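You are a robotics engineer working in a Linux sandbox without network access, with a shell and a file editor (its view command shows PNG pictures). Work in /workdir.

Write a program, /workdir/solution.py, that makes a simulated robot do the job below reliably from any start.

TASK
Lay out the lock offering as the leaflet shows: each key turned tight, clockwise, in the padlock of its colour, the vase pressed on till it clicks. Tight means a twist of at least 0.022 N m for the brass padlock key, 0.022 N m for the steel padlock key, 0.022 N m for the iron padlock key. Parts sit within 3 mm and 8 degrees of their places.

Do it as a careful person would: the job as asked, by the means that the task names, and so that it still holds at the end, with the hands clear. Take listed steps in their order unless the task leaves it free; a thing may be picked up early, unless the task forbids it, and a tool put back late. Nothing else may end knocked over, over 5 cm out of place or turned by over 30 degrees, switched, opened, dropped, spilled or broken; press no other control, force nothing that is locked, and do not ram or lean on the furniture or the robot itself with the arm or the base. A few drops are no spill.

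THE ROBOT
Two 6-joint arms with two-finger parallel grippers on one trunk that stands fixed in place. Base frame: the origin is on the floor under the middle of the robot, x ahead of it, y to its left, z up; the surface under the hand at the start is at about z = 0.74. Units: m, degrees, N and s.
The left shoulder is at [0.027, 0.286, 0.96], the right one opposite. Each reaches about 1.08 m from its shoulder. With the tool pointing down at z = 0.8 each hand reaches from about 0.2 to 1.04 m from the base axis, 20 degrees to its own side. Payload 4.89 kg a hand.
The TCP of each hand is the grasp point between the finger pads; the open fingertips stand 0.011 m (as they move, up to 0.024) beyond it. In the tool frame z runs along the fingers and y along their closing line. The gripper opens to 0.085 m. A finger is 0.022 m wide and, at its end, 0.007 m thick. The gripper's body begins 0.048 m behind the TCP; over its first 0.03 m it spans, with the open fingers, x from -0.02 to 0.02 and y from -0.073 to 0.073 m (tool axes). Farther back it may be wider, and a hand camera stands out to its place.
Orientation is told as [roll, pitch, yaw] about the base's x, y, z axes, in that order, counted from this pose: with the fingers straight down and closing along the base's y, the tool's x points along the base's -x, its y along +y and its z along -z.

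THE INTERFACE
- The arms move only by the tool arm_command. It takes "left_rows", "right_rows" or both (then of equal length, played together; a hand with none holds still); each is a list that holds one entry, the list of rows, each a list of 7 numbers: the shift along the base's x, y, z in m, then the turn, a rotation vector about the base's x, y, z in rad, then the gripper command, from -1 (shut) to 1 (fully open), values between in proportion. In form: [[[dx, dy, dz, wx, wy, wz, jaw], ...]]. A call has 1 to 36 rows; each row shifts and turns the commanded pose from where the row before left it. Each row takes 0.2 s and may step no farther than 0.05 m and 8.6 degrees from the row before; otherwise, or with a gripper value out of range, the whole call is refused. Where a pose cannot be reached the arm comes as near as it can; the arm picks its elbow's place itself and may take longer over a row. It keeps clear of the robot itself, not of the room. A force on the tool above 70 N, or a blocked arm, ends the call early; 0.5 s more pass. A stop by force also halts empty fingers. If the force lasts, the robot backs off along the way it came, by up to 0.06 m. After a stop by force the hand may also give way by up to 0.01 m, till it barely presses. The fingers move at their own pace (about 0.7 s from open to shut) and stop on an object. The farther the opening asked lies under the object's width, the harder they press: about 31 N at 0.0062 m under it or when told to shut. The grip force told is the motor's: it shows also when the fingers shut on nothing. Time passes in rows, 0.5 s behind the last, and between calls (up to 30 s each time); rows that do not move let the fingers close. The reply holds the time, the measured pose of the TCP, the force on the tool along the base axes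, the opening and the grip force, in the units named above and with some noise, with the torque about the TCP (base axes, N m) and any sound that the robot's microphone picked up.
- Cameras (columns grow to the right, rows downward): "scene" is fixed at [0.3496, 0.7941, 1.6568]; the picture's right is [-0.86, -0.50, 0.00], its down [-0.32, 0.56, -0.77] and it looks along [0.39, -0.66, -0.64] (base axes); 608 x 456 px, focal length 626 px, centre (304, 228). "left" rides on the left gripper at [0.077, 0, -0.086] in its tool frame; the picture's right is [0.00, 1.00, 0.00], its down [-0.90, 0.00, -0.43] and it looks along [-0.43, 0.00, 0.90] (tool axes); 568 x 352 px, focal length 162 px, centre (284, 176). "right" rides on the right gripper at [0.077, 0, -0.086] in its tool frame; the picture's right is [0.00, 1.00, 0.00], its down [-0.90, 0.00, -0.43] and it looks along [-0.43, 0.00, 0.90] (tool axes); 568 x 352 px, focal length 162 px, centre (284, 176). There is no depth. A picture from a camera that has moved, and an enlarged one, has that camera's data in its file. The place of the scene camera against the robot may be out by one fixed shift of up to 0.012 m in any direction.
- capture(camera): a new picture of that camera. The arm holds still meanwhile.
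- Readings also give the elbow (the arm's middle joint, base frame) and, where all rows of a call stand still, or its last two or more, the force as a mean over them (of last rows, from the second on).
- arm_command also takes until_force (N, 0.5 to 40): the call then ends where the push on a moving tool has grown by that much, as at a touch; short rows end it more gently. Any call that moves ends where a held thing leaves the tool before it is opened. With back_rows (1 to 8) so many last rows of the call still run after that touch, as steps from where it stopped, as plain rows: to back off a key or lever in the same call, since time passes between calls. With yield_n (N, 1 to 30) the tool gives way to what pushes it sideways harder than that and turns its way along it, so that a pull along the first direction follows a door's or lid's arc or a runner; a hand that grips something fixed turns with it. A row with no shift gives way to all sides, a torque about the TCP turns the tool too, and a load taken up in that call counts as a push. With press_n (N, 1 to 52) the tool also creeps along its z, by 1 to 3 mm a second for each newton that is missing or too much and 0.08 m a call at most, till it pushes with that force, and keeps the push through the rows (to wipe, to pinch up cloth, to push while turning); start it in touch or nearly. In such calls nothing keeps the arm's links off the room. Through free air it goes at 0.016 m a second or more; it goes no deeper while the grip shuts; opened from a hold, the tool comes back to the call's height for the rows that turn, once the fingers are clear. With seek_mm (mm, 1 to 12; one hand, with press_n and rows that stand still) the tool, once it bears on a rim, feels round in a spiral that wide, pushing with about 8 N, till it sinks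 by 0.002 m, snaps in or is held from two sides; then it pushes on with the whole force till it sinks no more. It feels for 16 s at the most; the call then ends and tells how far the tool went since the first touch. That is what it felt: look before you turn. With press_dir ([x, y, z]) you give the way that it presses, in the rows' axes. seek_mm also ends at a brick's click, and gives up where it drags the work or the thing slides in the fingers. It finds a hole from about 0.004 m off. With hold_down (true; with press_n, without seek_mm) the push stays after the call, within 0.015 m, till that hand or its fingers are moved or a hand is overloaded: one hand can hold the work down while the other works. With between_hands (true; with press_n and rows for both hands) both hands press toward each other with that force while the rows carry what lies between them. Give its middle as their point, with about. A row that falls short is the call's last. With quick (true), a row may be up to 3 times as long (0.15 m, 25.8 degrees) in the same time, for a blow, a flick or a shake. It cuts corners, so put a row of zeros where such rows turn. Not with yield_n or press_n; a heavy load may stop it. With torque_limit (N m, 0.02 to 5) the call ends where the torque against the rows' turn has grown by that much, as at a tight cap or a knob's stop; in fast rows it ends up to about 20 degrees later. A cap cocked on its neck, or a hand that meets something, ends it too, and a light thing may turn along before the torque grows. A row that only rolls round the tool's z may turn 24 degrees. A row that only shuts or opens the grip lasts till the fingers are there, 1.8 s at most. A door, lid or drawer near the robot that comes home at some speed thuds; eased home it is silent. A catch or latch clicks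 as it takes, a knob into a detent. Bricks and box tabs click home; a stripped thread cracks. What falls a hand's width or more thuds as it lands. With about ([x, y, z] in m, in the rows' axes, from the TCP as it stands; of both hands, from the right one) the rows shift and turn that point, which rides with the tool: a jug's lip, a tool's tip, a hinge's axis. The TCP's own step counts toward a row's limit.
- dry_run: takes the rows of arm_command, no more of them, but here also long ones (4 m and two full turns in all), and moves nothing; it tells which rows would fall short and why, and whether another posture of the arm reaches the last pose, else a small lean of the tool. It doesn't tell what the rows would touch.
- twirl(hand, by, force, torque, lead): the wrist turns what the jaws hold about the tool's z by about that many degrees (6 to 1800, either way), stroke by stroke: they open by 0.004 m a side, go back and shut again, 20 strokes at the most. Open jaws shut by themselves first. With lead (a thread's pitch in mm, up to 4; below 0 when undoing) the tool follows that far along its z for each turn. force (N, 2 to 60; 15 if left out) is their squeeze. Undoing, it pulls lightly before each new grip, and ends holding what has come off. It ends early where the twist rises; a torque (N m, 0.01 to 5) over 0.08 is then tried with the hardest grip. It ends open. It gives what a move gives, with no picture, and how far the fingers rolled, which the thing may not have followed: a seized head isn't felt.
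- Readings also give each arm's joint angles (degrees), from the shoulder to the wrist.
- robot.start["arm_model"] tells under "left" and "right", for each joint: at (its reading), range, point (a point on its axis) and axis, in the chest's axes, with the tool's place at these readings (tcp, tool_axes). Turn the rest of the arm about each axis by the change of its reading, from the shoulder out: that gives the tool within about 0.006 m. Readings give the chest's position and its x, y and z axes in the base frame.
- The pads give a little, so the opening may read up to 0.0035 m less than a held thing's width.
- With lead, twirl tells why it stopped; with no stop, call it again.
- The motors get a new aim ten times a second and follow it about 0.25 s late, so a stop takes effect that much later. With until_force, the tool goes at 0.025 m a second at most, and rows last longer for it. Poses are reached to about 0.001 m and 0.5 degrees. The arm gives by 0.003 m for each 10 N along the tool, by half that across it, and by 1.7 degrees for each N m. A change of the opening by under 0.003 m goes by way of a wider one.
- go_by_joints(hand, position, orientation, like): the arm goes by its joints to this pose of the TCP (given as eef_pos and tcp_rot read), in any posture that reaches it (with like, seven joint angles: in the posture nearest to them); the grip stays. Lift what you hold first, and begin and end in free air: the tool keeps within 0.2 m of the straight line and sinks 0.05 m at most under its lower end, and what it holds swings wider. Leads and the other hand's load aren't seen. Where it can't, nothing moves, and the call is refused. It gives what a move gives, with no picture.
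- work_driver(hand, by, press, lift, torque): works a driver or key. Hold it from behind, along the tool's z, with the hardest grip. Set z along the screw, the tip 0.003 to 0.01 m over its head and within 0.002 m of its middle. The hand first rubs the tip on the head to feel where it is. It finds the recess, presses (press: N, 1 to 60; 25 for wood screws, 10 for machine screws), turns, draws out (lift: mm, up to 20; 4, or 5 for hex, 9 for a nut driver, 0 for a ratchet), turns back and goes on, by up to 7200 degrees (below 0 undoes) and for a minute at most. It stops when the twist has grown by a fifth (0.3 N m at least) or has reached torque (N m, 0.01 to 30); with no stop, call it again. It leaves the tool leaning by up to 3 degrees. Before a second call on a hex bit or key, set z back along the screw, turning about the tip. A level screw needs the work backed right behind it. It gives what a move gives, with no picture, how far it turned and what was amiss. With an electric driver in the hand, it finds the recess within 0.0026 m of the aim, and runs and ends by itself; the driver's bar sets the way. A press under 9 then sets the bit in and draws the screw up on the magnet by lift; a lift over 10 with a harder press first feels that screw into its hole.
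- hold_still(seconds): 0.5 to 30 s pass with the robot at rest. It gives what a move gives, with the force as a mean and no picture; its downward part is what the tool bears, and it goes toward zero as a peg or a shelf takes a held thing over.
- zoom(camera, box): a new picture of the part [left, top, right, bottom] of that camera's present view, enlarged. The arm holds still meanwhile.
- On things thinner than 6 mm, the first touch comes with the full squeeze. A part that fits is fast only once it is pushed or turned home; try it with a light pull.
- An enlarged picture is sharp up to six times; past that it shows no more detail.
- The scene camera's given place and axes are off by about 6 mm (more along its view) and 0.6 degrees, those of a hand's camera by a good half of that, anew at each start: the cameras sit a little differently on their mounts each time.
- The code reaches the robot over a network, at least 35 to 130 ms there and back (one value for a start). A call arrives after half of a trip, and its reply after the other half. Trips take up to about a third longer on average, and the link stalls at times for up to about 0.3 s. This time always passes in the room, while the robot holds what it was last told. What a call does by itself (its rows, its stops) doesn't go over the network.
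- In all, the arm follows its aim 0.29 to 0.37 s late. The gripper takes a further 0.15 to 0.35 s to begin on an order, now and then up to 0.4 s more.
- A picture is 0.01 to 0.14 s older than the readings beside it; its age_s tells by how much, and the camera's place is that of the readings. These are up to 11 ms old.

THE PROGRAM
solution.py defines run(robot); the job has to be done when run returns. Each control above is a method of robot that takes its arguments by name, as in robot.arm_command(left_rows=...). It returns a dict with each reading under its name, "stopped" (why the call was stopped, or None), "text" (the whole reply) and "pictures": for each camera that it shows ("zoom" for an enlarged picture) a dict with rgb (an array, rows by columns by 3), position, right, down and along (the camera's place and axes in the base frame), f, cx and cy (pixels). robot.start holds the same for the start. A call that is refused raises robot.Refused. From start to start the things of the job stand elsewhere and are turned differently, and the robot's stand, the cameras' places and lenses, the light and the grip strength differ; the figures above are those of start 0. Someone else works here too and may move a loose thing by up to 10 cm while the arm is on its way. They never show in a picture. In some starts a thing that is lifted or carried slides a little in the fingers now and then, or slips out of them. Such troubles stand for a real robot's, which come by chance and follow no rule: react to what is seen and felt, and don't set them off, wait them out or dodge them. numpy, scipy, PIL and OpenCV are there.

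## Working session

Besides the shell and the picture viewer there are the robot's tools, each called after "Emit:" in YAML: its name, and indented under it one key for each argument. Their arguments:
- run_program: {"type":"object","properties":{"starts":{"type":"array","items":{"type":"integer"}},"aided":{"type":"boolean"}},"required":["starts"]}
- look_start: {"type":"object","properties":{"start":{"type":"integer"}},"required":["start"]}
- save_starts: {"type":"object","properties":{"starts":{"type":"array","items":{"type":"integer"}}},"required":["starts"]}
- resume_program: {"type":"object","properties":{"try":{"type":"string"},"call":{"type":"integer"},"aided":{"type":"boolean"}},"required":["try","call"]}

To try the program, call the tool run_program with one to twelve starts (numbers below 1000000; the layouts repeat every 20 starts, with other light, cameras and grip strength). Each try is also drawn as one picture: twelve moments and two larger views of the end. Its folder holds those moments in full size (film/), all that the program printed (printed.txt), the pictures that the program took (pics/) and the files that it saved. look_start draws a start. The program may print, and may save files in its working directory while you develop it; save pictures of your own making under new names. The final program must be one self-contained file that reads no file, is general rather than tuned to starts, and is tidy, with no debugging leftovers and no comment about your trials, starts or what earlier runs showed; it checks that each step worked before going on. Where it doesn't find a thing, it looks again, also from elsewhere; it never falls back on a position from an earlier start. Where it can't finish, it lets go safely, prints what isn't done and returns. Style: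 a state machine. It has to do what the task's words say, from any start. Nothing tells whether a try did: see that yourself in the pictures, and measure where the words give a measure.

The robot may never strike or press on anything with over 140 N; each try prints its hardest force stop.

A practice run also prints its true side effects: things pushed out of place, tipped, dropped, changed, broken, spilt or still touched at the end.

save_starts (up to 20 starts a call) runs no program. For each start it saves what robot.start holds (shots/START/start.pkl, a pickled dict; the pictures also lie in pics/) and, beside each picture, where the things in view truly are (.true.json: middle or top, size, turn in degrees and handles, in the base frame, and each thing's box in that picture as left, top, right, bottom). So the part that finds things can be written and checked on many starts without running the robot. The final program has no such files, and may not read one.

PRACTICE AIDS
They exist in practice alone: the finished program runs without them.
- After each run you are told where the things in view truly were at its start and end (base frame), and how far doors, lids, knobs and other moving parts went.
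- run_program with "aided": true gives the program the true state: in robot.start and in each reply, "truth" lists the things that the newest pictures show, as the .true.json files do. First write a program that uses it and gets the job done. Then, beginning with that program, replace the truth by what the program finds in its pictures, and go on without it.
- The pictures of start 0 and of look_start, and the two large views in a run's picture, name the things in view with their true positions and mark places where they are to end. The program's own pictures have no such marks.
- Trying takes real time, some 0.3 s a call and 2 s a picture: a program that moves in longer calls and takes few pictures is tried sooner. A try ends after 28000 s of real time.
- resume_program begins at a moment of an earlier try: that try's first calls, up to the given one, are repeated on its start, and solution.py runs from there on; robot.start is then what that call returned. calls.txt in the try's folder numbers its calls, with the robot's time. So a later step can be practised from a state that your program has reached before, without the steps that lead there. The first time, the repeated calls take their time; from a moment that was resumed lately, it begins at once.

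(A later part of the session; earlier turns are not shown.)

```bash
cd /workdir; sed -n 331,600p src/g_job.py; cat dev/spy.py; cat dev/t9.py dev/ds.py
```

```text
            return Place(seat_frame(part.colour), world.dish, 7) if part.colour else None
        return place if self.is_done(place.base) else None

    def choose(self):
        """Take up the first thing in the leaflet's order that is not done."""
        world = self.world
        self.part = None
        while self.doubted:
            body = self.doubted.pop()
            if body in world.parts:
                self.part = body
                return State.VERIFY
            if body in (world.dish, world.board):
                return State.SURVEY
        for shape, colours in STEPS:
            if shape in self.missing() and self.searches[shape.name] < MOST_SEARCHES:
                self.searches[shape.name] += 1
                return State.SURVEY
            world.name_colours(shape, colours)
            waiting = [part for part in world.all_of(shape) if not self.is_done(part)
                       and self.home(part) and self.setbacks[part.name] < MOST_SETBACKS]
            if waiting:
                self.part = min(waiting, key=lambda part: (not part.base, self.setbacks[part.name] // 2))
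                return State.TIGHTEN if shape is KEY and self.part.base else State.PREPARE
        return State.REVIEW

    def misfit(self, part):
        """How far a part is from its place: sideways, upward, tilted and turned."""
        offset = inverse(self.home(part).pose) @ part.pose
        turned = wrap(yaw_of(offset), 360 / part.shape.symmetry) if part.shape.symmetry < 24 else 0.0
        return np.linalg.norm(offset[:2, 3]), offset[2, 3], tilt_of(offset), turned

    def judge(self):
        """Decide from the part's measured pose whether it is seated, and what it needs next."""
        part, place = self.part, self.home(self.part)
        if not place:
            return State.CHOOSE
        aside, above, tilt, turned = self.misfit(part)
        loose = part.shape is ROSE
        if aside > 2.6 + 2 * loose or abs(above) > 2.2 + 2 * loose or tilt > 5 + 7 * loose or (
                part.shape is PADLOCK and abs(turned) > 20):
            part.base, part.turned, part.fast = None, 0.0, False
            return State.CHOOSE
        part.base = place.base
        print(f'{part.name}: {aside:.1f} mm off, {above:.1f} mm up, tilted {tilt:.1f}, turned {turned:.1f}')
        if part.shape is KEY:
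            part.turned += wrap(-turned - part.turned, 180)
            part.fast &= part.turned > KEY_TRAVEL - 8
            if part.fast:
                self.part = part.base
                return self.judge()
        if part.shape is PADLOCK and (abs(turned) > 3 or aside > 1.9) and self.setbacks['turning ' + part.name] < 3:
            self.setbacks['turning ' + part.name] += 1
            return State.STRAIGHTEN
        return State.CHOOSE

    def prepare(self):
        """Plan the way to the part's place, or first to a rest from which that can be reached."""
        world, part = self.world, self.part
        direct = plan_transfer(world, part, [self.home(part)]) if part.shades or part.shape is not CUP else None
        tipped = tilt_of(part.pose) > 45 and part.shape not in (KEY, ROSE)
        self.plan = (plan_rest(world, part) if tipped or not direct else None) or direct
        if not self.plan:
            raise Setback('no grasp on it is clear')
        if self.plan is not direct:
            self.setbacks[part.name] += 0.5
        return State.PICK

    # ----- handling

    def take_hold(self):
        """Come over the part, look at it once more, go down and grip it."""
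        part, plan = self.part, self.plan
        planned = part.pose @ plan.grasp
        self.use(plan.side)
        self.travel(shift(z=HOVER) @ planned, plan.hold.opening)
        if not self.track(part, [self.arm.look(part.middle, 85)]):
            raise Setback('it is not where it was')
        tool = part.pose @ plan.grasp
        if gap_between(tool, planned) > 5:
            raise Setback('it has moved')
        if self.move(shift(z=30) @ tool, 6, until_force=6):
            raise Setback('something is in the way')
        self.settle(shift(z=30) @ tool)
        if self.move(tool, 3.5, until_force=5):
            raise Setback('the fingers met something')
        self.settle(tool)
        self.arm.grip(0)
        if not max(1.5, plan.hold.width - 4.2) < self.arm.width < plan.hold.width + 3:
            raise Setback(f'the fingers closed to {self.arm.width:.1f} mm')

    def pick(self):
        self.take_hold()
        self.grasp = inverse(self.part.pose) @ self.arm.pose
        self.part.base, self.part.fast = None, False
        self.rise()
        return State.BRING

    def bring(self):
        """Carry the part over its place, and look at both."""
        place = self.plan.place
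        for _ in range(3):
            plan = plan_release(self.world, self.part, self.plan, self.grasp, [place])
            if not plan:
                raise Setback('it cannot be put there as it lies in the fingers')
            self.grasp = plan.grasp
            self.travel(shift(z=HOVER) @ place.pose @ self.grasp)
            self.track_load(self.arm.look(self.part.middle, 80))
            span = 90 if place.base in self.world.parts else 170
            if place.base and not self.track(place.base, [self.arm.look(place.pose[:3, 3], span)]):
                self.doubted.append(place.base)
                raise Setback(f'the {place.base.shape.name} is not where it was')
            if gap_between(self.arm.pose, shift(z=HOVER) @ place.pose @ self.grasp) < 6:
                break
        return State.PUT

    def lower(self, feel):
        """Line the part up just over its place and let it down; tells how far above it stays."""
        part, place = self.part, self.plan.place
        over = shift(z=place.entry + 4)
        if self.move(over @ place.pose @ self.grasp, 6, until_force=5):
            return np.inf
        view = self.arm.look((part.middle + place.pose[:3, 3]) / 2, 95)
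        self.track_load(view)
        if place.base:
            self.track(place.base, [view], (0.3, 0.3, 0.1, 0.1, 0.1, 0.5), FINE)
        seat = place.pose @ self.grasp
        self.settle(over @ seat)
        push = 15 if part.shape is VASE and place.base else 3
        self.move(shift(z=-push / 3 - 1) @ seat, 1.5, until_force=push)
        if feel and (self.arm.pose - seat)[2, 3] > 2:
            self.follow([], rest=4, press_n=max(push, 6), seek_mm=4, press_dir=[0, 0, -1])
        return (self.arm.pose - seat)[2, 3]

    def put(self):
        part, place = self.part, self.plan.place
        pressing = part.shape is VASE and place.base is self.world.dish
        self.arm.sounds.clear()
        for attempt in range(3):
            above = self.lower(feel=attempt > 0 and place.entry > 0)
            clicked = any('snap' in sound or 'click' in sound for sound in self.arm.sounds)
            if clicked if pressing else above < (8 if part.shape is ROSE or not place.base else 2):
                break
            self.follow([shift(z=z) @ self.arm.pose for z in (2, 5, 9)])
        else:
            raise Setback(f'it stays {above:.1f} mm above its place')
        part.fast = pressing
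        self.let_go()
        self.world.move(part, place.pose)
        return State.VERIFY

    def tighten(self):
        """One stroke of the key, clockwise; near the end slowly, till the twist has grown."""
        key = self.part
        self.plan = plan_stroke(self.world, key, max(30.0, KEY_TRAVEL + 18 - key.turned), self.arm.side)
        if not self.plan:
            raise Setback('no grasp on it is clear')
        self.take_hold()
        self.move(shift(z=-1.2) @ self.arm.pose, 0.6, until_force=3)
        start, swing = self.arm.pose, self.plan.swing
        axle = carry(start @ inverse(self.plan.grasp), (0, 0, BOW_HEIGHT))
        free = float(np.clip(KEY_TRAVEL - 10 - key.turned, 0, swing))
        for first, last, step in ((0, free, 5.0), (free, swing, 0.8)):
            angles = np.linspace(first, last, int(np.ceil((last - first) / step)) + 1)[1:]
            if len(angles) and not key.fast:
                key.fast = self.follow([turn_about(axle, Z, -angle) @ start for angle in angles],
                                       rest=0, torque_limit=KEY_TWIST)
        done = swing / 2 + wrap(-yaw_of(self.arm.pose @ inverse(start)) - swing / 2)
        key.pose, key.turned = turn_about(axle, Z, -done) @ key.pose, key.turned + done
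        print(f'{key.name}: turned by {done:.0f} degrees, twist {self.arm.torque[2]:.3f} N m')
        self.setbacks[key.name] += 0.5
        self.let_go()
        return State.VERIFY

    def straighten(self):
        """Set a padlock that its key has dragged round back in line with its seat."""
        part, place = self.part, self.home(self.part)
        self.plan = plan_transfer(self.world, part, [place])
        if not self.plan:
            return State.CHOOSE
        self.take_hold()
        start, end = self.arm.pose, place.pose @ inverse(part.pose) @ self.arm.pose
        self.follow(straight_way(self.arm.side, start, shift(z=0.5) @ end, 0.5, 1.5))
        self.world.move(part, place.pose)
        self.let_go()
        return State.VERIFY

    def recover(self):
        """After a setback: put down what is held, get clear, and look again."""
        world, part = self.world, self.part
        if self.load:
            self.rise()
            places = free_slots(world, part) if part.shape is KEY else [
                place for spot in free_spots(world, part) for lying in (False, True)
                for place in rest_places(part.shape, spot, lying)[::2]]
            upright = [place for place in places if tilt_of(place.pose) < 1]
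            plan = (plan_release(world, part, self.plan, self.grasp, upright)
                    or plan_release(world, part, self.plan, self.grasp, places))
            if plan and self.setbacks[part.name] <= MOST_SETBACKS + 1:
                self.plan = plan
                return State.BRING
        self.get_clear()
        return State.VERIFY if part else State.SURVEY

    def get_clear(self):
        """Set down what is held where the hand is, open the fingers and rise."""
        if self.load:
            self.move(shift(z=self.world.table - self.arm.pose[2, 3]) @ self.arm.pose, 3, until_force=3)
        if self.arm.opening == 0:
            self.let_go()
        self.rise()

    # ----- ending

    def review(self):
        """Look over the whole dish, and go back to whatever does not seem to be in its place."""
        world = self.world
        self.reviews += 1
        if self.reviews > 3:
            return State.FINISH
        views = self.inspect(world.dish.pose[:3, 3] + 40 * Z, 190, world.bodies(),
                             [(-70, 5, 200), (0, -10, 200), (70, 5, 200)])
        if not self.track(world.dish, views):
            return State.SURVEY
        for part in world.riders(world.dish):
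            before = part.pose
            there = self.track(part, views)
            if not there or gap_between(before, part.pose) > 2 or abs(wrap(yaw_of(part.pose @ inverse(before)))) > 4:
                self.doubted.append(part)
        return State.CHOOSE if self.doubted else State.FINISH

    def finish(self):
        self.get_clear()
        self.use(self.arm.side)
        self.travel(parking(self.arm.side))
        return State.DONE


def run(robot):
    Job(robot).run()


# ======== development only
import time as _time, pickle as _pickle, os as _os
_T = {}
_VIEWS = []
def _note(r):
    for t in (r.get('truth') or []): _T[t['name']] = t
class _Spy:
    def __init__(s, robot): s.r, s.start, s.Refused, s.n, s.t = robot, robot.start, robot.Refused, 0, 0; _note(robot.start)
    def __getattr__(s, k):
        f = getattr(s.r, k)
        def g(**kw):
            r = f(**kw); s.n += 1; _note(r); s.t = r.get('t', s.t)
            if r.get('stopped') or r.get('heard'):
                side = 'left' if 'left_rows' in kw else 'right'
                print(f"   #{s.n} stop={r.get('stopped')} heard={r.get('heard')} F={r.get(side+'_contact_force')} M={r.get(side+'_torque')} z={r[side+'_eef_pos'][2]} w={r[side+'_grip_width']}")
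            return r
        return g
def _show(p): return f"({p[0,3]:.1f},{p[1,3]:.1f},{p[2,3]:.1f}) yaw {yaw_of(p):.1f} tilt {tilt_of(p):.1f}"
def _err(b):
    name = b.shape.name
    ts = [t for n, t in _T.items() if name in n and ('key' in n) == (name == 'key')]
    if not ts: return ''
    c = carry(b.pose, {'padlock': (8.9, 0, 9), 'key': (0, 0, 23.1), 'dish': (0, 0, 20.5)}.get(name, b.shape.middle))
    t = min(ts, key=lambda t: np.linalg.norm(1e3 * np.array(t['centre']) - c))
    return f" err {(c - 1e3 * np.array(t['centre'])).round(1)} [{t['name']} yaw {t['yaw']} tilt {t['tilt']}]"
def _wrap_state(name):
    f = getattr(Job, name)
    def g(self):
        t0 = _time.process_time(); print(f"== {name} #{self.robot.n} t={self.robot.t:.0f} {self.part.name if self.part else ''}")
        r = f(self); p = self.plan
        if name in ('prepare', 'tighten', 'straighten') and p:
            a = self.part.pose @ p.grasp
            print(f"   plan {p.side} cost {p.cost:.1f} hold {p.hold.height},{p.hold.depth},{p.hold.aside},{p.hold.width} lean {180-tilt_of(a):.0f} swing {p.swing:.0f} to {_show(p.place.pose) if p.place else ''} cpu {_time.process_time()-t0:.1f}")
        if name in ('search',):
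            for b in self.world.parts: print('   ', b.shape.name, _show(b.pose), _err(b), np.round(b.shades).tolist())
        if name in ('verify', 'pick', 'bring') and self.part: print('   ', _show(self.part.pose), _err(self.part), f'w {self.arm.width:.1f}')
        if name in ('calibrate', 'survey'): print('   dish', _show(self.world.dish.pose), _err(self.world.dish), [a.mount_error[:3, 3].round(1) for a in self.arms.values()])
        return r
    setattr(Job, name, g)
for _s in State:
    if _s.name not in ('DONE', 'CHOOSE'): _wrap_state(_s.name.lower())
def _dump(job, views, bodies, tag):
    for v in views:
        im = v.rgb[..., ::-1].clip(0, 255).astype(np.uint8).copy()
        for b in bodies:
            for p in v.outline(b, job.world.bodies(*[q for q in job.world.bodies() if q.shape is b.shape and gap_between(q.pose, b.pose) < 15]))[2]:
                cv2.circle(im, tuple(np.rint(p * 16).astype(int)), 10, (0, 255, 0), -1, cv2.LINE_AA, 4)
        cv2.putText(im, f'{job.robot.n} {tag}', (3, 18), 0, .6, (0, 255, 255), 2)
        _os.makedirs('dbg', exist_ok=True); _VIEWS.append(0); cv2.imwrite(f'dbg/{job.robot.n:04d}_{len(_VIEWS):03d}.jpg', im)
_track, _track_load, _judge, _inspect = Job.track, Job.track_load, Job.judge, Job.inspect
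def _t(self, body, views, *a):
    b = body.pose; r = _track(self, body, views, *a); sc = support(body, views, self.world.bodies(body))
    print(f"   track {body.shape.name} {r} {sc:.2f} d {(body.pose - b)[:3, 3].round(1)} {wrap(yaw_of(body.pose @ inverse(b))):.1f}" + _err(body).split('[' + body.shape.name)[0][:26])
    _dump(self, views[-1:], [body], f'track {sc:.2f}'); return r
def _tl(self, view):
    b = self.load.pose; _track_load(self, view); a = self.load.pose; sc = support(self.part, [view], self.world.bodies(self.part))
    print(f"   load {sc:.2f} d {(a - b)[:3, 3].round(1)} rot {rotation_between(b, a).round(1)}" + _err(self.part))
    _dump(self, [view], [self.part], f'load {sc:.2f}')
def _i(self, *a, **k):
    self._views = _inspect(self, *a, **k); return self._views
def _j(self):
    sc = support(self.part, self._views, self.world.bodies(self.part)); print(f'   judge {sc:.2f}')
    _dump(self, self._views, [self.part], f'judge {sc:.2f}'); return _judge(self)
Job.track, Job.track_load, Job.judge, Job.inspect = _t, _tl, _j, _i
_rec = recognise
def recognise(world, views, point, *a):
    b, s = _rec(world, views, point, *a); print(f"   recognise {np.round(point)} {b.shape.name if b else None} {s:.2f}"); return b, s
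def run(robot):
    t0 = _time.process_time(); spy = _Spy(robot)
    try: Job(spy).run()
    finally: print(f'calls {spy.n} t {spy.t:.0f} cpu {_time.process_time()-t0:.0f}')
from ds import *
import time
from multiprocessing import Pool
cv2.setNumThreads(1)
def world(s):
    V,T,arms,D=load(s); w=mkworld(V,T,D); w.wall=Body(WALL,shift(w.board.pose[0,3]+385,0,740))
    for k,c in zip(w.parts,('steel','brass','iron')): k.colour=c
    for n,t in T.items():
        sh=shape_of(n)
        if sh in (None,KEY): continue
        b=recognise(w,[v for v in V if v.tag==n],1e3*np.array(t['centre']),[sh])[0] if t['tilt'] and not (s==4 and sh is ROSE) else true_body(t)
        w.parts.append(Part(sh,b.pose,colour=n.split()[0] if sh in (PADLOCK,CUP) else ''))
    return w
def job(s):
    w=world(s); J=Job.__new__(Job); J.world=w; o=f'{s}:'; t0=time.time()
    for sh,cs in STEPS:
        for c in cs:
            p=w.find(sh,c); o+=f' |{c[:2]}{sh.name[:2]}'
            for k in range(3):
                h=J.home(p); d=plan_transfer(w,p,[h]); tip=tilt_of(p.pose)>45
                pl=(plan_rest(w,p) if tip or not d else None) or d
                if not pl: o+=' NONE'; break
                r=plan_release(w,p,pl,pl.grasp,[pl.place])
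                o+=f" {pl.side[0]}{pl.cost:.1f}{'' if pl is d else '*'}{'F' if pl.hold is KEY_BY_FACES else ''}:{180-tilt_of(p.pose@pl.grasp):.0f}/{180-tilt_of(pl.place.pose@r.grasp):.0f}"
                p.pose=pl.place.pose
                if pl is d: break
            p.pose=h.pose; p.base=h.base; p.fast=True
            while sh is KEY and p.turned<190:
                pl=plan_stroke(w,p,198-p.turned,'right')
                if not pl: o+=' NOSTROKE'; break
                o+=f" {pl.side[0]}{pl.swing:.0f}{'R' if pl.hold is KEY_BY_RIM else ''}"; p.turned+=pl.swing; p.pose=p.pose@turn(Z,-pl.swing)
            p.pose=h.pose
    return o+f' {time.time()-t0:.0f}s'
if __name__=='__main__':
  for o in Pool(2).imap(job,STARTS if len(sys.argv)<2 else list(map(int,sys.argv[1:]))): print(o)
import sys,glob,pickle,json; sys.path.insert(0,'/workdir/dev')
from lib import *
from dm import mont
class FA:
    def __init__(s,side): s.side=side; s.mount_error=np.eye(4); s.width=85
def load(start,cal=True):
    f=glob.glob(f'/workdir/runs/01[56]_start{start}/data.pkl')[0]; d=pickle.load(open(f,'rb')); arms={s:FA(s) for s in SIDES}; V=[]
    for v in d['views']:
        w=View(dict(rgb=cv2.imdecode(v['jpg'],1)[...,::-1],f=v['f'],cx=v['cx'],cy=v['cy']),v['nominal'],arms[v['side']]); w.tag=v['tag']; V.append(w)
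    T=d['truth']; t=T['copper lock dish']; dish=Body(DISH,shift(t['centre'][0]*1e3,t['centre'][1]*1e3,749)@turn(Z,t['yaw']+90)); dishes={}
    if cal:
        for s,a in arms.items():
            vs=[v for v in V if v.tag=='dish' and v.arm is a]
            dishes[s]=fit(dish,vs,(30,30,3,.2,.2,30),tolerances=(2.5,1.6,1,.5,.3,.2),calibrate=True)
            vs+=[v for v in V if v.tag=='tile' and v.arm is a and v.shows(carry(dish.pose,ring(60,18))).mean()>.5]
            dishes[s]=fit(dishes[s],vs,(30,30,1,.05,.05,30),tolerances=(2.5,1.6,1,.5,.3,.2),calibrate=True)
    return V,T,arms,dishes
STARTS=[0,1,2,3,4,5,6,7,8,10,11,12,13,14,16,18]
def draw(v,bodies,sc=1,others=(),crop=None,txt=''):
    im=v.rgb[...,::-1].clip(0,255).astype(np.uint8); o=np.zeros(2)
    if crop is not None:
        c=v.project(bodies[0].middle); o=np.clip(c-crop/2,0,v.size-crop).astype(int); im=im[o[1]:o[1]+crop,o[0]:o[0]+crop]
    im=cv2.resize(im,None,fx=sc,fy=sc,interpolation=cv2.INTER_CUBIC)
    for b in bodies:
        for p in v.outline(b,others)[2]: cv2.circle(im,tuple(np.rint(((p-o+.5)*sc-.5)*16).astype(int)),12,(0,255,0),-1,cv2.LINE_AA,4)
    cv2.putText(im,txt,(3,16),0,.55,(0,255,255),2)
    return im
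def show(p): return f"({p[0,3]:.1f},{p[1,3]:.1f},{p[2,3]:.1f}) yaw {yaw_of(p):.1f} tilt {tilt_of(p):.1f}"

def shape_of(n): return KEY if 'key' in n else PADLOCK if 'padlock' in n else CUP if 'cup' in n else VASE if 'vase' in n else ROSE if 'rose' in n else None
def true_body(t):
    sh=shape_of(t['name']); c=1e3*np.array(t['centre']); z=1e3*t['foot_top_z'][0]
    return Body(sh,shift(c[0],c[1],z)@turn(Z,t['yaw'])@shift(-10*(sh is PADLOCK)))
def rect(v,pose,xr,zr,k=12,normal=None):
    """picture on the plane through pose's z axis facing the eye"""
    z=pose[:3,2]; n=v.eye-pose[:3,3] if normal is None else normal; x=unit(np.cross(z,n))
    a=np.arange(xr[0],xr[1],1/k); b=np.arange(zr[1],zr[0],-1/k)
    P=pose[:3,3]+a[None,:,None]*x+b[:,None,None]*z
    im=sample(v.rgb,v.project(P))[...,::-1]; im=(255*(im/255)**.7).astype(np.uint8).copy(); g=im.copy()
    for t in range(int(xr[0]),int(xr[1])):
        if t%5==0: cv2.line(g,(int((t-xr[0])*k),0),(int((t-xr[0])*k),9999),(0,255,0) if t else (0,0,255),1); cv2.putText(im,str(t),(int((t-xr[0])*k),12),0,.4,(255,255,255))
    for t in range(int(zr[0]),int(zr[1])):
        if t%5==0: cv2.line(g,(0,int((zr[1]-t)*k)),(9999,int((zr[1]-t)*k)),(0,255,0),1); cv2.putText(im,str(t),(0,int((zr[1]-t)*k)),0,.4,(255,255,255))
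    return cv2.addWeighted(im,.7,g,.3,0)
def old_views(f):
    V=[]; arms={s:FA(s) for s in SIDES}
    for p in pickle.load(open(f,'rb')):
        a=arms[p['hand']]; a.width=1e3*p.get('w',.085); n=camera_pose(p); T=shift(*1e3*p['pose'][0]); T[:3,:3]=p['pose'][1]; n[:3,3]=(T@CAMERA_MOUNT)[:3,3]
        v=View(p,n,a); v.tag=p['tag']; V.append(v)
    return V,arms
def mkworld(V,T,D=None):
    w=World(); wide=[v for v in V if v.tag=='wide']; w.board=find_board(wide[:2],740)
    w.leaflet=find_leaflet(wide,w.board); w.dish=D['right'] if D else None
    w.parts=[Part(KEY,w.board.pose@p) for p in RACK_SLOTS]
    return w
```

```bash
cd /workdir; ls runs | tail -8; ls runs/017_start5 | head -20; ls runs/017_start5/film; grep -n "rose" runs/017_start9/printed.txt | head -60
```

```text
016_start2
016_start3
016_start5
016_start6
016_start7
016_start8
017_start5
017_start9
calls.txt
dbg
film
film.png
pics
printed.txt
solution.py
00_0s.png
01_41s.png
02_85s.png
03_134s.png
04_192s.png
05_268s.png
06_418s.png
07_579s.png
08_758s.png
09_886s.png
10_1041s.png
11_1198s.png
9:   recognise [ 449. -180.  760.] rose 0.85
20:    rose (453.3,-190.8,740.0) yaw 0.1 tilt 0.0  err [0.3 0.2 0.5] [pink rose yaw 13.0 tilt 0] []
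273:== prepare #484 t=905 rose
275:== pick #484 t=905 rose
276:   track rose True 0.73 d [-0.7 -0.5 -0.1] 0.1 err [-0.4 -0.2  0.4] [pin
277:    (452.9,-190.1,812.0) yaw 0.3 tilt 0.1  err [-1.1 -0.  -0.5] [pink rose yaw 13.0 tilt 0] w 36.5
278:== bring #496 t=929 rose
279:   load 0.73 d [-0.3  0.9 -0.1] rot [-1.6  1.3  0.2] err [-0.9 -0.8 -0.4] [pink rose yaw 6.0 tilt 1]
281:    (628.8,20.4,859.1) yaw 39.1 tilt 1.6  err [-0.9  0.2 -0.4] [pink rose yaw 6.0 tilt 1] w 36.5
282:== put #499 t=932 rose
283:   load 0.78 d [-0.2 -0.3  0.1] rot [ 0.3  0.  -0. ] err [-1.5 -0.5  0.4] [pink rose yaw 14.0 tilt 2]
286:   load 0.79 d [-0.3  0.3  0.1] rot [-0.4 -0.3  0.1] err [-1.2 -0.2 -0.6] [pink rose yaw 14.0 tilt 2]
288:== verify #518 t=963 rose
291:rose: 3.2 mm off, -0.0 mm up, tilted 6.8, turned 0.0
292:    (626.1,21.5,789.2) yaw 65.0 tilt 7.2  err [-0.9  0.1 -1.6] [pink rose yaw 14.0 tilt 4] w 85.3
302:   track rose True 0.52 d [-0.3 -1.4 -0.2] 3.5 err [-1.3 -0.8 -1.3] [pin
326:   track rose True 0.55 d [-0.7  0.9 -0.2] -15.9 err [-1.3 -1.  -1.2] [pin
330:== verify #542 t=1008 rose
333:    (623.7,21.3,789.8) yaw 76.8 tilt 9.7  err [-1.9  0.2 -1.1] [pink rose yaw 14.0 tilt 4] w 85.3
344:== prepare #554 t=1032 rose
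346:== pick #554 t=1032 rose
347:   track rose True 0.89 d [ 0.  -0.9  0. ] 1.6 err [-1.9 -0.5 -1.1] [pin
348:    (623.9,20.2,844.8) yaw 78.4 tilt 9.7  err [-1.8 -0.7 -1.1] [pink rose yaw 14.0 tilt 4] w 36.5
349:== bring #570 t=1059 rose
350:   load 0.86 d [-6.3  1.4  1.2] rot [-1.4 -6.7  0.2] err [ 1.2  0.2 -1.7] [pink rose yaw 12.0 tilt 7]
352:    (634.4,20.3,860.0) yaw 32.0 tilt 6.8  err [ 1.2  0.2 -1.7] [pink rose yaw 12.0 tilt 7] w 36.5
353:== put #573 t=1060 rose
354:   load 0.85 d [ 0.1 -0.  -0.1] rot [ 0.1  0.1 -0. ] err [ 1.2  0.1 -1.1] [pink rose yaw 19.0 tilt 1]
357:   load 0.87 d [ 0.   0.4 -0. ] rot [-0.2  0.1  0. ] err [ 0.7  0.2 -1.2] [pink rose yaw 19.0 tilt 1]
361:== verify #591 t=1094 rose
364:rose: 3.9 mm off, -0.1 mm up, tilted 6.1, turned 0.0
365:    (624.9,22.0,789.5) yaw 52.3 tilt 6.4  err [-1.7  1.2 -1.1] [pink rose yaw 18.0 tilt 0] w 85.3
375:   track rose True 0.55 d [-1.  -0.9 -0.2] 17.3 err [-2.2  0.5 -0.9] [pin
379:== verify #601 t=1111 rose
382:    (624.0,22.0,789.7) yaw 56.1 tilt 6.9  err [-2.3  1.2 -1. ] [pink rose yaw 18.0 tilt 0] w 85.3
394:== prepare #613 t=1136 rose
396:== pick #613 t=1136 rose
397:   track rose True 0.87 d [-0.  -0.9  0. ] 15.4 err [-2.   1.1 -1. ] [pin
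398:    (623.4,20.5,844.7) yaw 71.6 tilt 7.0  err [-1.5  0.5 -0. ] [pink rose yaw 18.0 tilt 1] w 36.2
399:== bring #625 t=1158 rose
400:   load 0.85 d [-5.6 -0.1  0.5] rot [ 0.6 -8.1 -0. ] err [ 0.4  0.3 -0.8] [pink rose yaw 22.0 tilt 7]
402:    (634.2,19.2,860.0) yaw -45.1 tilt 8.7  err [ 0.4  0.3 -0.8] [pink rose yaw 22.0 tilt 7] w 36.2
403:== put #628 t=1160 rose
404:   load 0.87 d [ 0.   0.2 -0.1] rot [0.1 1.3 0. ] err [-0.   0.2 -0.5] [pink rose yaw 28.0 tilt 1]
407:== verify #638 t=1178 rose
410:    (623.3,23.3,789.6) yaw 50.6 tilt 8.0  err [-1.8  1.  -1.1] [pink rose yaw 28.0 tilt 0] w 85.1
411:== prepare #642 t=1185 rose
413:== pick #642 t=1185 rose
414:   track rose True 0.84 d [-0.6 -1.8  0. ] 21.8 err [-1.8  0.4 -1.1] [pin
415:    (623.3,21.8,844.5) yaw 72.5 tilt 8.0  err [-2.2  0.7 -0.3] [pink rose yaw 28.0 tilt 0] w 35.3
416:== bring #653 t=1206 rose
417:   load 0.86 d [-18.   -0.    5.1] rot [  0.1 -18.5  -0. ] err [ 6.7 -2.9 -4.6] [pink rose yaw 22.0 tilt 8]
419:    (644.6,11.9,857.3) yaw -39.2 tilt 18.6  err [ 6.7 -2.9 -4.6] [pink rose yaw 22.0 tilt 8] w 35.3
420:== put #656 t=1207 rose
421:   load 0.87 d [-0.1 -0.  -0. ] rot [-0.1 -0.1 -0. ] err [ 5.6 -1.9 -7.6] [pink rose yaw 24.0 tilt 10]
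424:   load 0.85 d [-0.1  0.  -0. ] rot [-0.2 -0.4 -0. ] err [ 5.1 -1.6 -7. ] [pink rose yaw 24.0 tilt 10]
428:== verify #676 t=1243 rose
430:   recognise [628.  20. 802.] rose 0.65
432:    (630.1,45.4,767.3) yaw -54.2 tilt 64.6  err [-0.3  0.4 -0.3] [pink rose yaw 100.0 tilt 68] w 84.7
433:== prepare #680 t=1249 rose
```

View /workdir/start0/pics/000_scene.png

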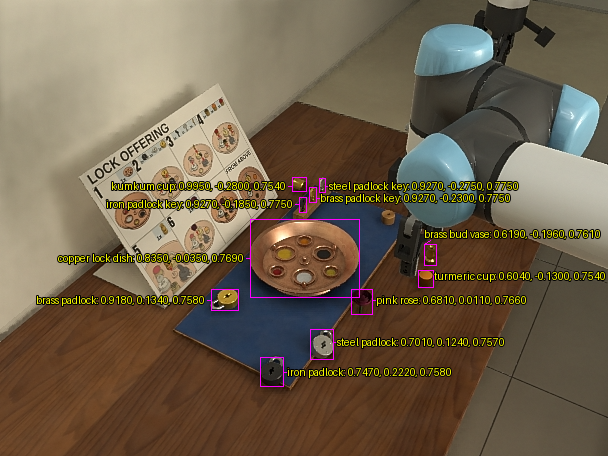

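```bash
cd /workdir; ls runs/017_start9/dbg | tail -62 | tr '\n' ' '; sed -n 255,345p runs/017_start9/printed.txt; cat dev/mont.py
```

```text
0584_170.jpg 0584_171.jpg 0595_172.jpg 0595_173.jpg 0595_174.jpg 0601_175.jpg 0601_176.jpg 0601_177.jpg 0601_178.jpg 0601_179.jpg 0601_180.jpg 0601_181.jpg 0601_182.jpg 0601_183.jpg 0601_184.jpg 0601_185.jpg 0601_186.jpg 0605_187.jpg 0605_188.jpg 0605_189.jpg 0609_190.jpg 0609_191.jpg 0609_192.jpg 0613_193.jpg 0613_194.jpg 0613_195.jpg 0615_196.jpg 0627_197.jpg 0628_198.jpg 0630_199.jpg 0630_200.jpg 0642_201.jpg 0642_202.jpg 0642_203.jpg 0644_204.jpg 0655_205.jpg 0656_206.jpg 0658_207.jpg 0658_208.jpg 0667_209.jpg 0667_210.jpg 0680_211.jpg 0680_212.jpg 0680_213.jpg 0684_214.jpg 0684_215.jpg 0684_216.jpg 0688_217.jpg 0688_218.jpg 0688_219.jpg 0692_220.jpg 0692_221.jpg 0692_222.jpg 0696_223.jpg 0696_224.jpg 0696_225.jpg 0700_226.jpg 0700_227.jpg 0700_228.jpg 0704_229.jpg 0704_230.jpg 0704_231.jpg == prepare #450 t=844 vase
   plan left cost 0.0 hold 23,8,0.0,21 lean 0 swing 0 to (629.2,20.3,771.1) yaw 0.6 tilt 0.3 cpu 1.4
== pick #450 t=844 vase
   track vase True 0.88 d [-0.4  0.1 -0. ] 0.1 err [-0.9  0.4 -0.5] [bra
    (463.1,-85.3,811.2) yaw 0.1 tilt 0.0  err [-0.9 -0.3  0.7] [brass bud vase yaw -108.0 tilt 0] w 20.4
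== bring #467 t=877 vase
   load 0.79 d [-0.3  0.4  0.8] rot [-0.1  0.2  0. ] err [-0.4  0.2 -0.3] [brass bud vase yaw -107.0 tilt 0]
   track dish True 0.57 d [-0.2 -0.2 -0.1] -0.4 err [-0.   0.2  0.4] [cop
    (629.5,21.3,840.2) yaw 0.5 tilt 0.6  err [-0.4  0.2 -0.3] [brass bud vase yaw -107.0 tilt 0] w 20.4
== put #470 t=880 vase
   load 0.77 d [-0.1  0.  -0.2] rot [ 0.  0. -0.] err [ 0.2  0.2 -0.8] [brass bud vase yaw -107.0 tilt 0]
   track dish True 0.67 d [-0.1  0.2 -0. ] 0.0 err [-0.1  0.4  0.3] [cop
   #478 stop=None heard=snap F=[-6.5, -1.9, 11.5] M=[0.04, 0.15, -0.01] z=0.8111 w=0.0204
== verify #480 t=899 vase
   track dish True 0.49 d [-0.1  0.1  0.1] 0.0 err [-0.2  0.5  0.5] [cop
   judge 0.66
vase: 0.4 mm off, -0.5 mm up, tilted 0.9, turned 0.0
    (628.6,20.8,770.7) yaw 39.1 tilt 0.8  err [-0.2  0.5 -0.8] [brass bud vase yaw -108.0 tilt 0] w 85.3
== prepare #484 t=905 rose
   plan left cost 0.1 hold 43,12,0.0,35.6 lean 7 swing 0 to (628.8,20.5,789.4) yaw 39.1 tilt 0.8 cpu 1.0
== pick #484 t=905 rose
   track rose True 0.73 d [-0.7 -0.5 -0.1] 0.1 err [-0.4 -0.2  0.4] [pin
    (452.9,-190.1,812.0) yaw 0.3 tilt 0.1  err [-1.1 -0.  -0.5] [pink rose yaw 13.0 tilt 0] w 36.5
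== bring #496 t=929 rose
   load 0.73 d [-0.3  0.9 -0.1] rot [-1.6  1.3  0.2] err [-0.9 -0.8 -0.4] [pink rose yaw 6.0 tilt 1]
   track vase True 0.76 d [-0.1 -0.4 -0.1] 7.2 err [-0.3  0.2 -0.9] [bra
    (628.8,20.4,859.1) yaw 39.1 tilt 1.6  err [-0.9  0.2 -0.4] [pink rose yaw 6.0 tilt 1] w 36.5
== put #499 t=932 rose
   load 0.78 d [-0.2 -0.3  0.1] rot [ 0.3  0.  -0. ] err [-1.5 -0.5  0.4] [pink rose yaw 14.0 tilt 2]
   track vase True 0.63 d [-0.  0.  0.] -0.0 err [-0.4  0.2 -0.9] [bra
   #507 stop=stopped in row 9 (left hand): the force on the tool changed by as much as was asked; the commanded pose now lies on the row's line, as far along as the tool got heard=None F=[0.0, -0.5, 0.2] M=[0.01, -0.04, -0.03] z=0.8615 w=0.0365
   load 0.79 d [-0.3  0.3  0.1] rot [-0.4 -0.3  0.1] err [-1.2 -0.2 -0.6] [pink rose yaw 14.0 tilt 2]
   track vase True 0.65 d [ 0.2 -0.2 -0. ] 0.0 err [-0.2  0.  -0.9] [bra
== verify #518 t=963 rose
   track dish True 0.48 d [ 0.2  0.  -0.1] 0.0 err [0.  0.5 0.3] [copper
   judge 0.70
rose: 3.2 mm off, -0.0 mm up, tilted 6.8, turned 0.0
    (626.1,21.5,789.2) yaw 65.0 tilt 7.2  err [-0.9  0.1 -1.6] [pink rose yaw 14.0 tilt 4] w 85.3
== review #522 t=969 
   track dish True 0.50 d [-0.2  0.   0.2] -0.0 err [-0.2  0.5  0.6] [cop
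   track cup True 0.53 d [ 0.1  0.  -0.3] 4.1 err [-1.2 -0.3 -0.8] [tur
   track vase True 0.52 d [-0.1  0.3  0.2] 16.6 err [-0.2  0.4 -0.6] [bra
   track padlock True 0.53 d [ 0.1  0.1 -0.4] 0.1 err [-0.1  1.7 -0.4] [iro
   track padlock True 0.53 d [ 0.3 -0.2 -0.3] 0.3 err [ 0.4 -0.1 -0.4] [ste
   track padlock True 0.54 d [ 0.1 -0.  -0.2] -0.3 err [-1.8 -0.3 -0.4] [bra
   track cup True 0.50 d [ 0.3  0.1 -0.2] 0.1 err [-0.3  1.  -0.8] [ric
   track cup True 0.55 d [ 0.1 -0.1 -0.3] -3.8 err [ 0.2  0.1 -0.6] [kum
   track rose True 0.52 d [-0.3 -1.4 -0.2] 3.5 err [-1.3 -0.8 -1.3] [pin
   track key True 0.48 d [-0.4  0.3 -0.1] 1.1 err [-0.5  0.1  0.6] [iro
   track key True 0.46 d [ 0.5  0.5 -0.4] -0.0 err [0.2 0.9 0.4] [steel 
   track key True 0.47 d [ 0.1  0.  -0.2] 0.3 err [-0.1  0.8  0.3] [bra
== verify #528 t=980 vase
   track dish True 0.50 d [ 0.1 -0.3 -0.1] -0.0 err [-0.1  0.3  0.4] [cop
   recognise [629.  20. 791.] None 0.28
   judge 0.59
vase: 0.4 mm off, -0.7 mm up, tilted 1.1, turned 0.0
    (628.7,20.6,770.5) yaw 50.9 tilt 1.1  err [-0.   0.3 -1. ] [brass bud vase yaw -108.0 tilt 0] w 85.3
== verify #532 t=989 turmeric cup
   track dish True 0.53 d [0.3 0.4 0.1] 0.1 err [0.2 0.7 0.6] [copper
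   judge 0.58
turmeric cup: 1.1 mm off, -0.2 mm up, tilted 0.2, turned 0.0
    (660.0,-34.1,767.3) yaw -55.7 tilt 0.0  err [-1.  -0.1 -0.2] [turmeric cup yaw -15.0 tilt 0] w 85.3
== review #536 t=997 
   track dish True 0.49 d [-0.2 -0.2  0.1] -0.2 err [-0.   0.5  0.6] [cop
   track cup True 0.54 d [ 0.2  0.2 -0.3] 0.2 err [-1.2 -0.3 -0.6] [tur
   track vase True 0.50 d [-0.3 -0.3  0.3] 23.4 err [-0.2  0.4 -0.6] [bra
   track padlock True 0.53 d [ 0.   0.1 -0.1] 0.1 err [ 0.1  1.8 -0.5] [iro
   track padlock True 0.51 d [-0.1 -0.1 -0. ] 0.1 err [ 0.4 -0.2 -0.3] [ste
   track padlock True 0.55 d [-0.2 -0.   0.1] 0.2 err [-1.8 -0.4 -0.3] [bra
   track cup True 0.52 d [ 0.1 -0.  -0.1] -0.9 err [-0.1  1.  -0.7] [ric
   track cup True 0.54 d [-0.2 -0.1 -0.1] -4.0 err [ 0.3 -0.1 -0.6] [kum
   track rose True 0.55 d [-0.7  0.9 -0.2] -15.9 err [-1.3 -1.  -1.2] [pin
   track key True 0.50 d [-0.1  0.  -0. ] -0.1 err [-0.3  0.1  0.5] [iro
   track key True 0.48 d [ 0.1 -0.  -0. ] 0.3 err [0.4 0.8 0.4] [steel 
   track key True 0.46 d [ 0.  -0.  -0.1] 0.4 err [-0.   0.7  0.3] [bra
== verify #542 t=1008 rose
   track dish True 0.50 d [ 0.   0.1 -0.2] 0.0 err [-0.   0.6  0.4] [cop
   judge 0.70
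    (623.7,21.3,789.8) yaw 76.8 tilt 9.7  err [-1.9  0.2 -1.1] [pink rose yaw 14.0 tilt 4] w 85.3
== verify #546 t=1017 kumkum cup
   track dish True 0.53 d [-0.3 -0.   0. ] -0.0 err [-0.3  0.6  0.5] [cop
   judge 0.65
kumkum cup: 0.2 mm off, -0.1 mm up, tilted 0.1, turned 0.0
    (659.9,75.1,767.2) yaw 52.3 tilt 0.0  err [-0.1  0.1 -0.3] [kumkum cup yaw 4.0 tilt 0] w 85.3
== verify #550 t=1024 vase
   track dish True 0.54 d [ 0.3 -0.1  0.3] -0.0 err [-0.   0.5  0.8] [cop
   judge 0.63
vase: 0.2 mm off, -0.2 mm up, tilted 0.5, turned 0.0
    (628.8,20.6,771.3) yaw 32.0 tilt 0.4  err [-0.1  0.5 -0.2] [brass bud vase yaw -108.0 tilt 0] w 85.3
== prepare #554 t=1032 rose
   plan left cost 0.1 hold 43,12,0.0,35.6 lean 2 swing 0 to (628.9,20.5,790.0) yaw 32.0 tilt 0.4 cpu 1.2
import cv2, numpy as np, sys, glob
out=sys.argv[1]; nc=int(sys.argv[2]); sc=float(sys.argv[3]); f=[]
for a in sys.argv[4:]: f+=sorted(glob.glob(a))
ims=[cv2.imread(x) for x in f]
H=max(i.shape[0] for i in ims); W=max(i.shape[1] for i in ims)
o=np.zeros(((len(ims)+nc-1)//nc*H,nc*W,3),np.uint8)
for k,i in enumerate(ims):
    i=i.copy(); cv2.putText(i,f[k].split('/')[-1][:-4],(3,14),0,0.45,(0,255,0),1)
    o[k//nc*H:k//nc*H+i.shape[0],k%nc*W:k%nc*W+i.shape[1]]=i
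if sc!=1: o=cv2.resize(o,None,fx=sc,fy=sc,interpolation=cv2.INTER_AREA if sc<1 else cv2.INTER_CUBIC)
cv2.imwrite(out,o)
```

```bash
cd /workdir; ls runs/017_start9/dbg | awk -F_ '$1>=484 && $1<=528' | tr '\n' ' '; D=runs/017_start9/dbg; python3 dev/mont.py v/a.png 3 0.8 "$D/048[5-9]*" "$D/049*" "$D/050*" "$D/051*" "$D/0522*" "$D/0655*"; grep -n "" runs/017_start9/calls.txt | sed -n 498,520p | cut -c1-260
```

```text
0484_113.jpg 0484_114.jpg 0484_115.jpg 0486_116.jpg 0498_117.jpg 0499_118.jpg 0501_119.jpg 0501_120.jpg 0510_121.jpg 0510_122.jpg 0522_123.jpg 0522_124.jpg 0522_125.jpg 0528_126.jpg 0528_127.jpg 0528_128.jpg 0528_129.jpg 0528_130.jpg 0528_131.jpg 0528_132.jpg 0528_133.jpg 0528_134.jpg 0528_135.jpg 0528_136.jpg 0528_137.jpg 498:498 932.4 s zoom
499:499 932.5 s zoom
500:500 935.5 s arm_command
501:501 935.5 s zoom
502:502 936.9 s arm_command
503:503 938.2 s arm_command
504:504 939.5 s arm_command
505:505 940.7 s arm_command
506:506 942.0 s arm_command
507:507 944.3 s arm_command
508:508 946.0 s arm_command
509:509 947.3 s arm_command
510:510 947.3 s zoom
511:511 948.8 s arm_command
512:512 950.0 s arm_command
513:513 951.3 s arm_command
514:514 952.6 s arm_command
515:515 953.9 s arm_command
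516:516 959.0 s arm_command
517:517 960.3 s arm_command
518:518 963.0 s arm_command
519:519 965.7 s arm_command
520:520 965.8 s zoom
```

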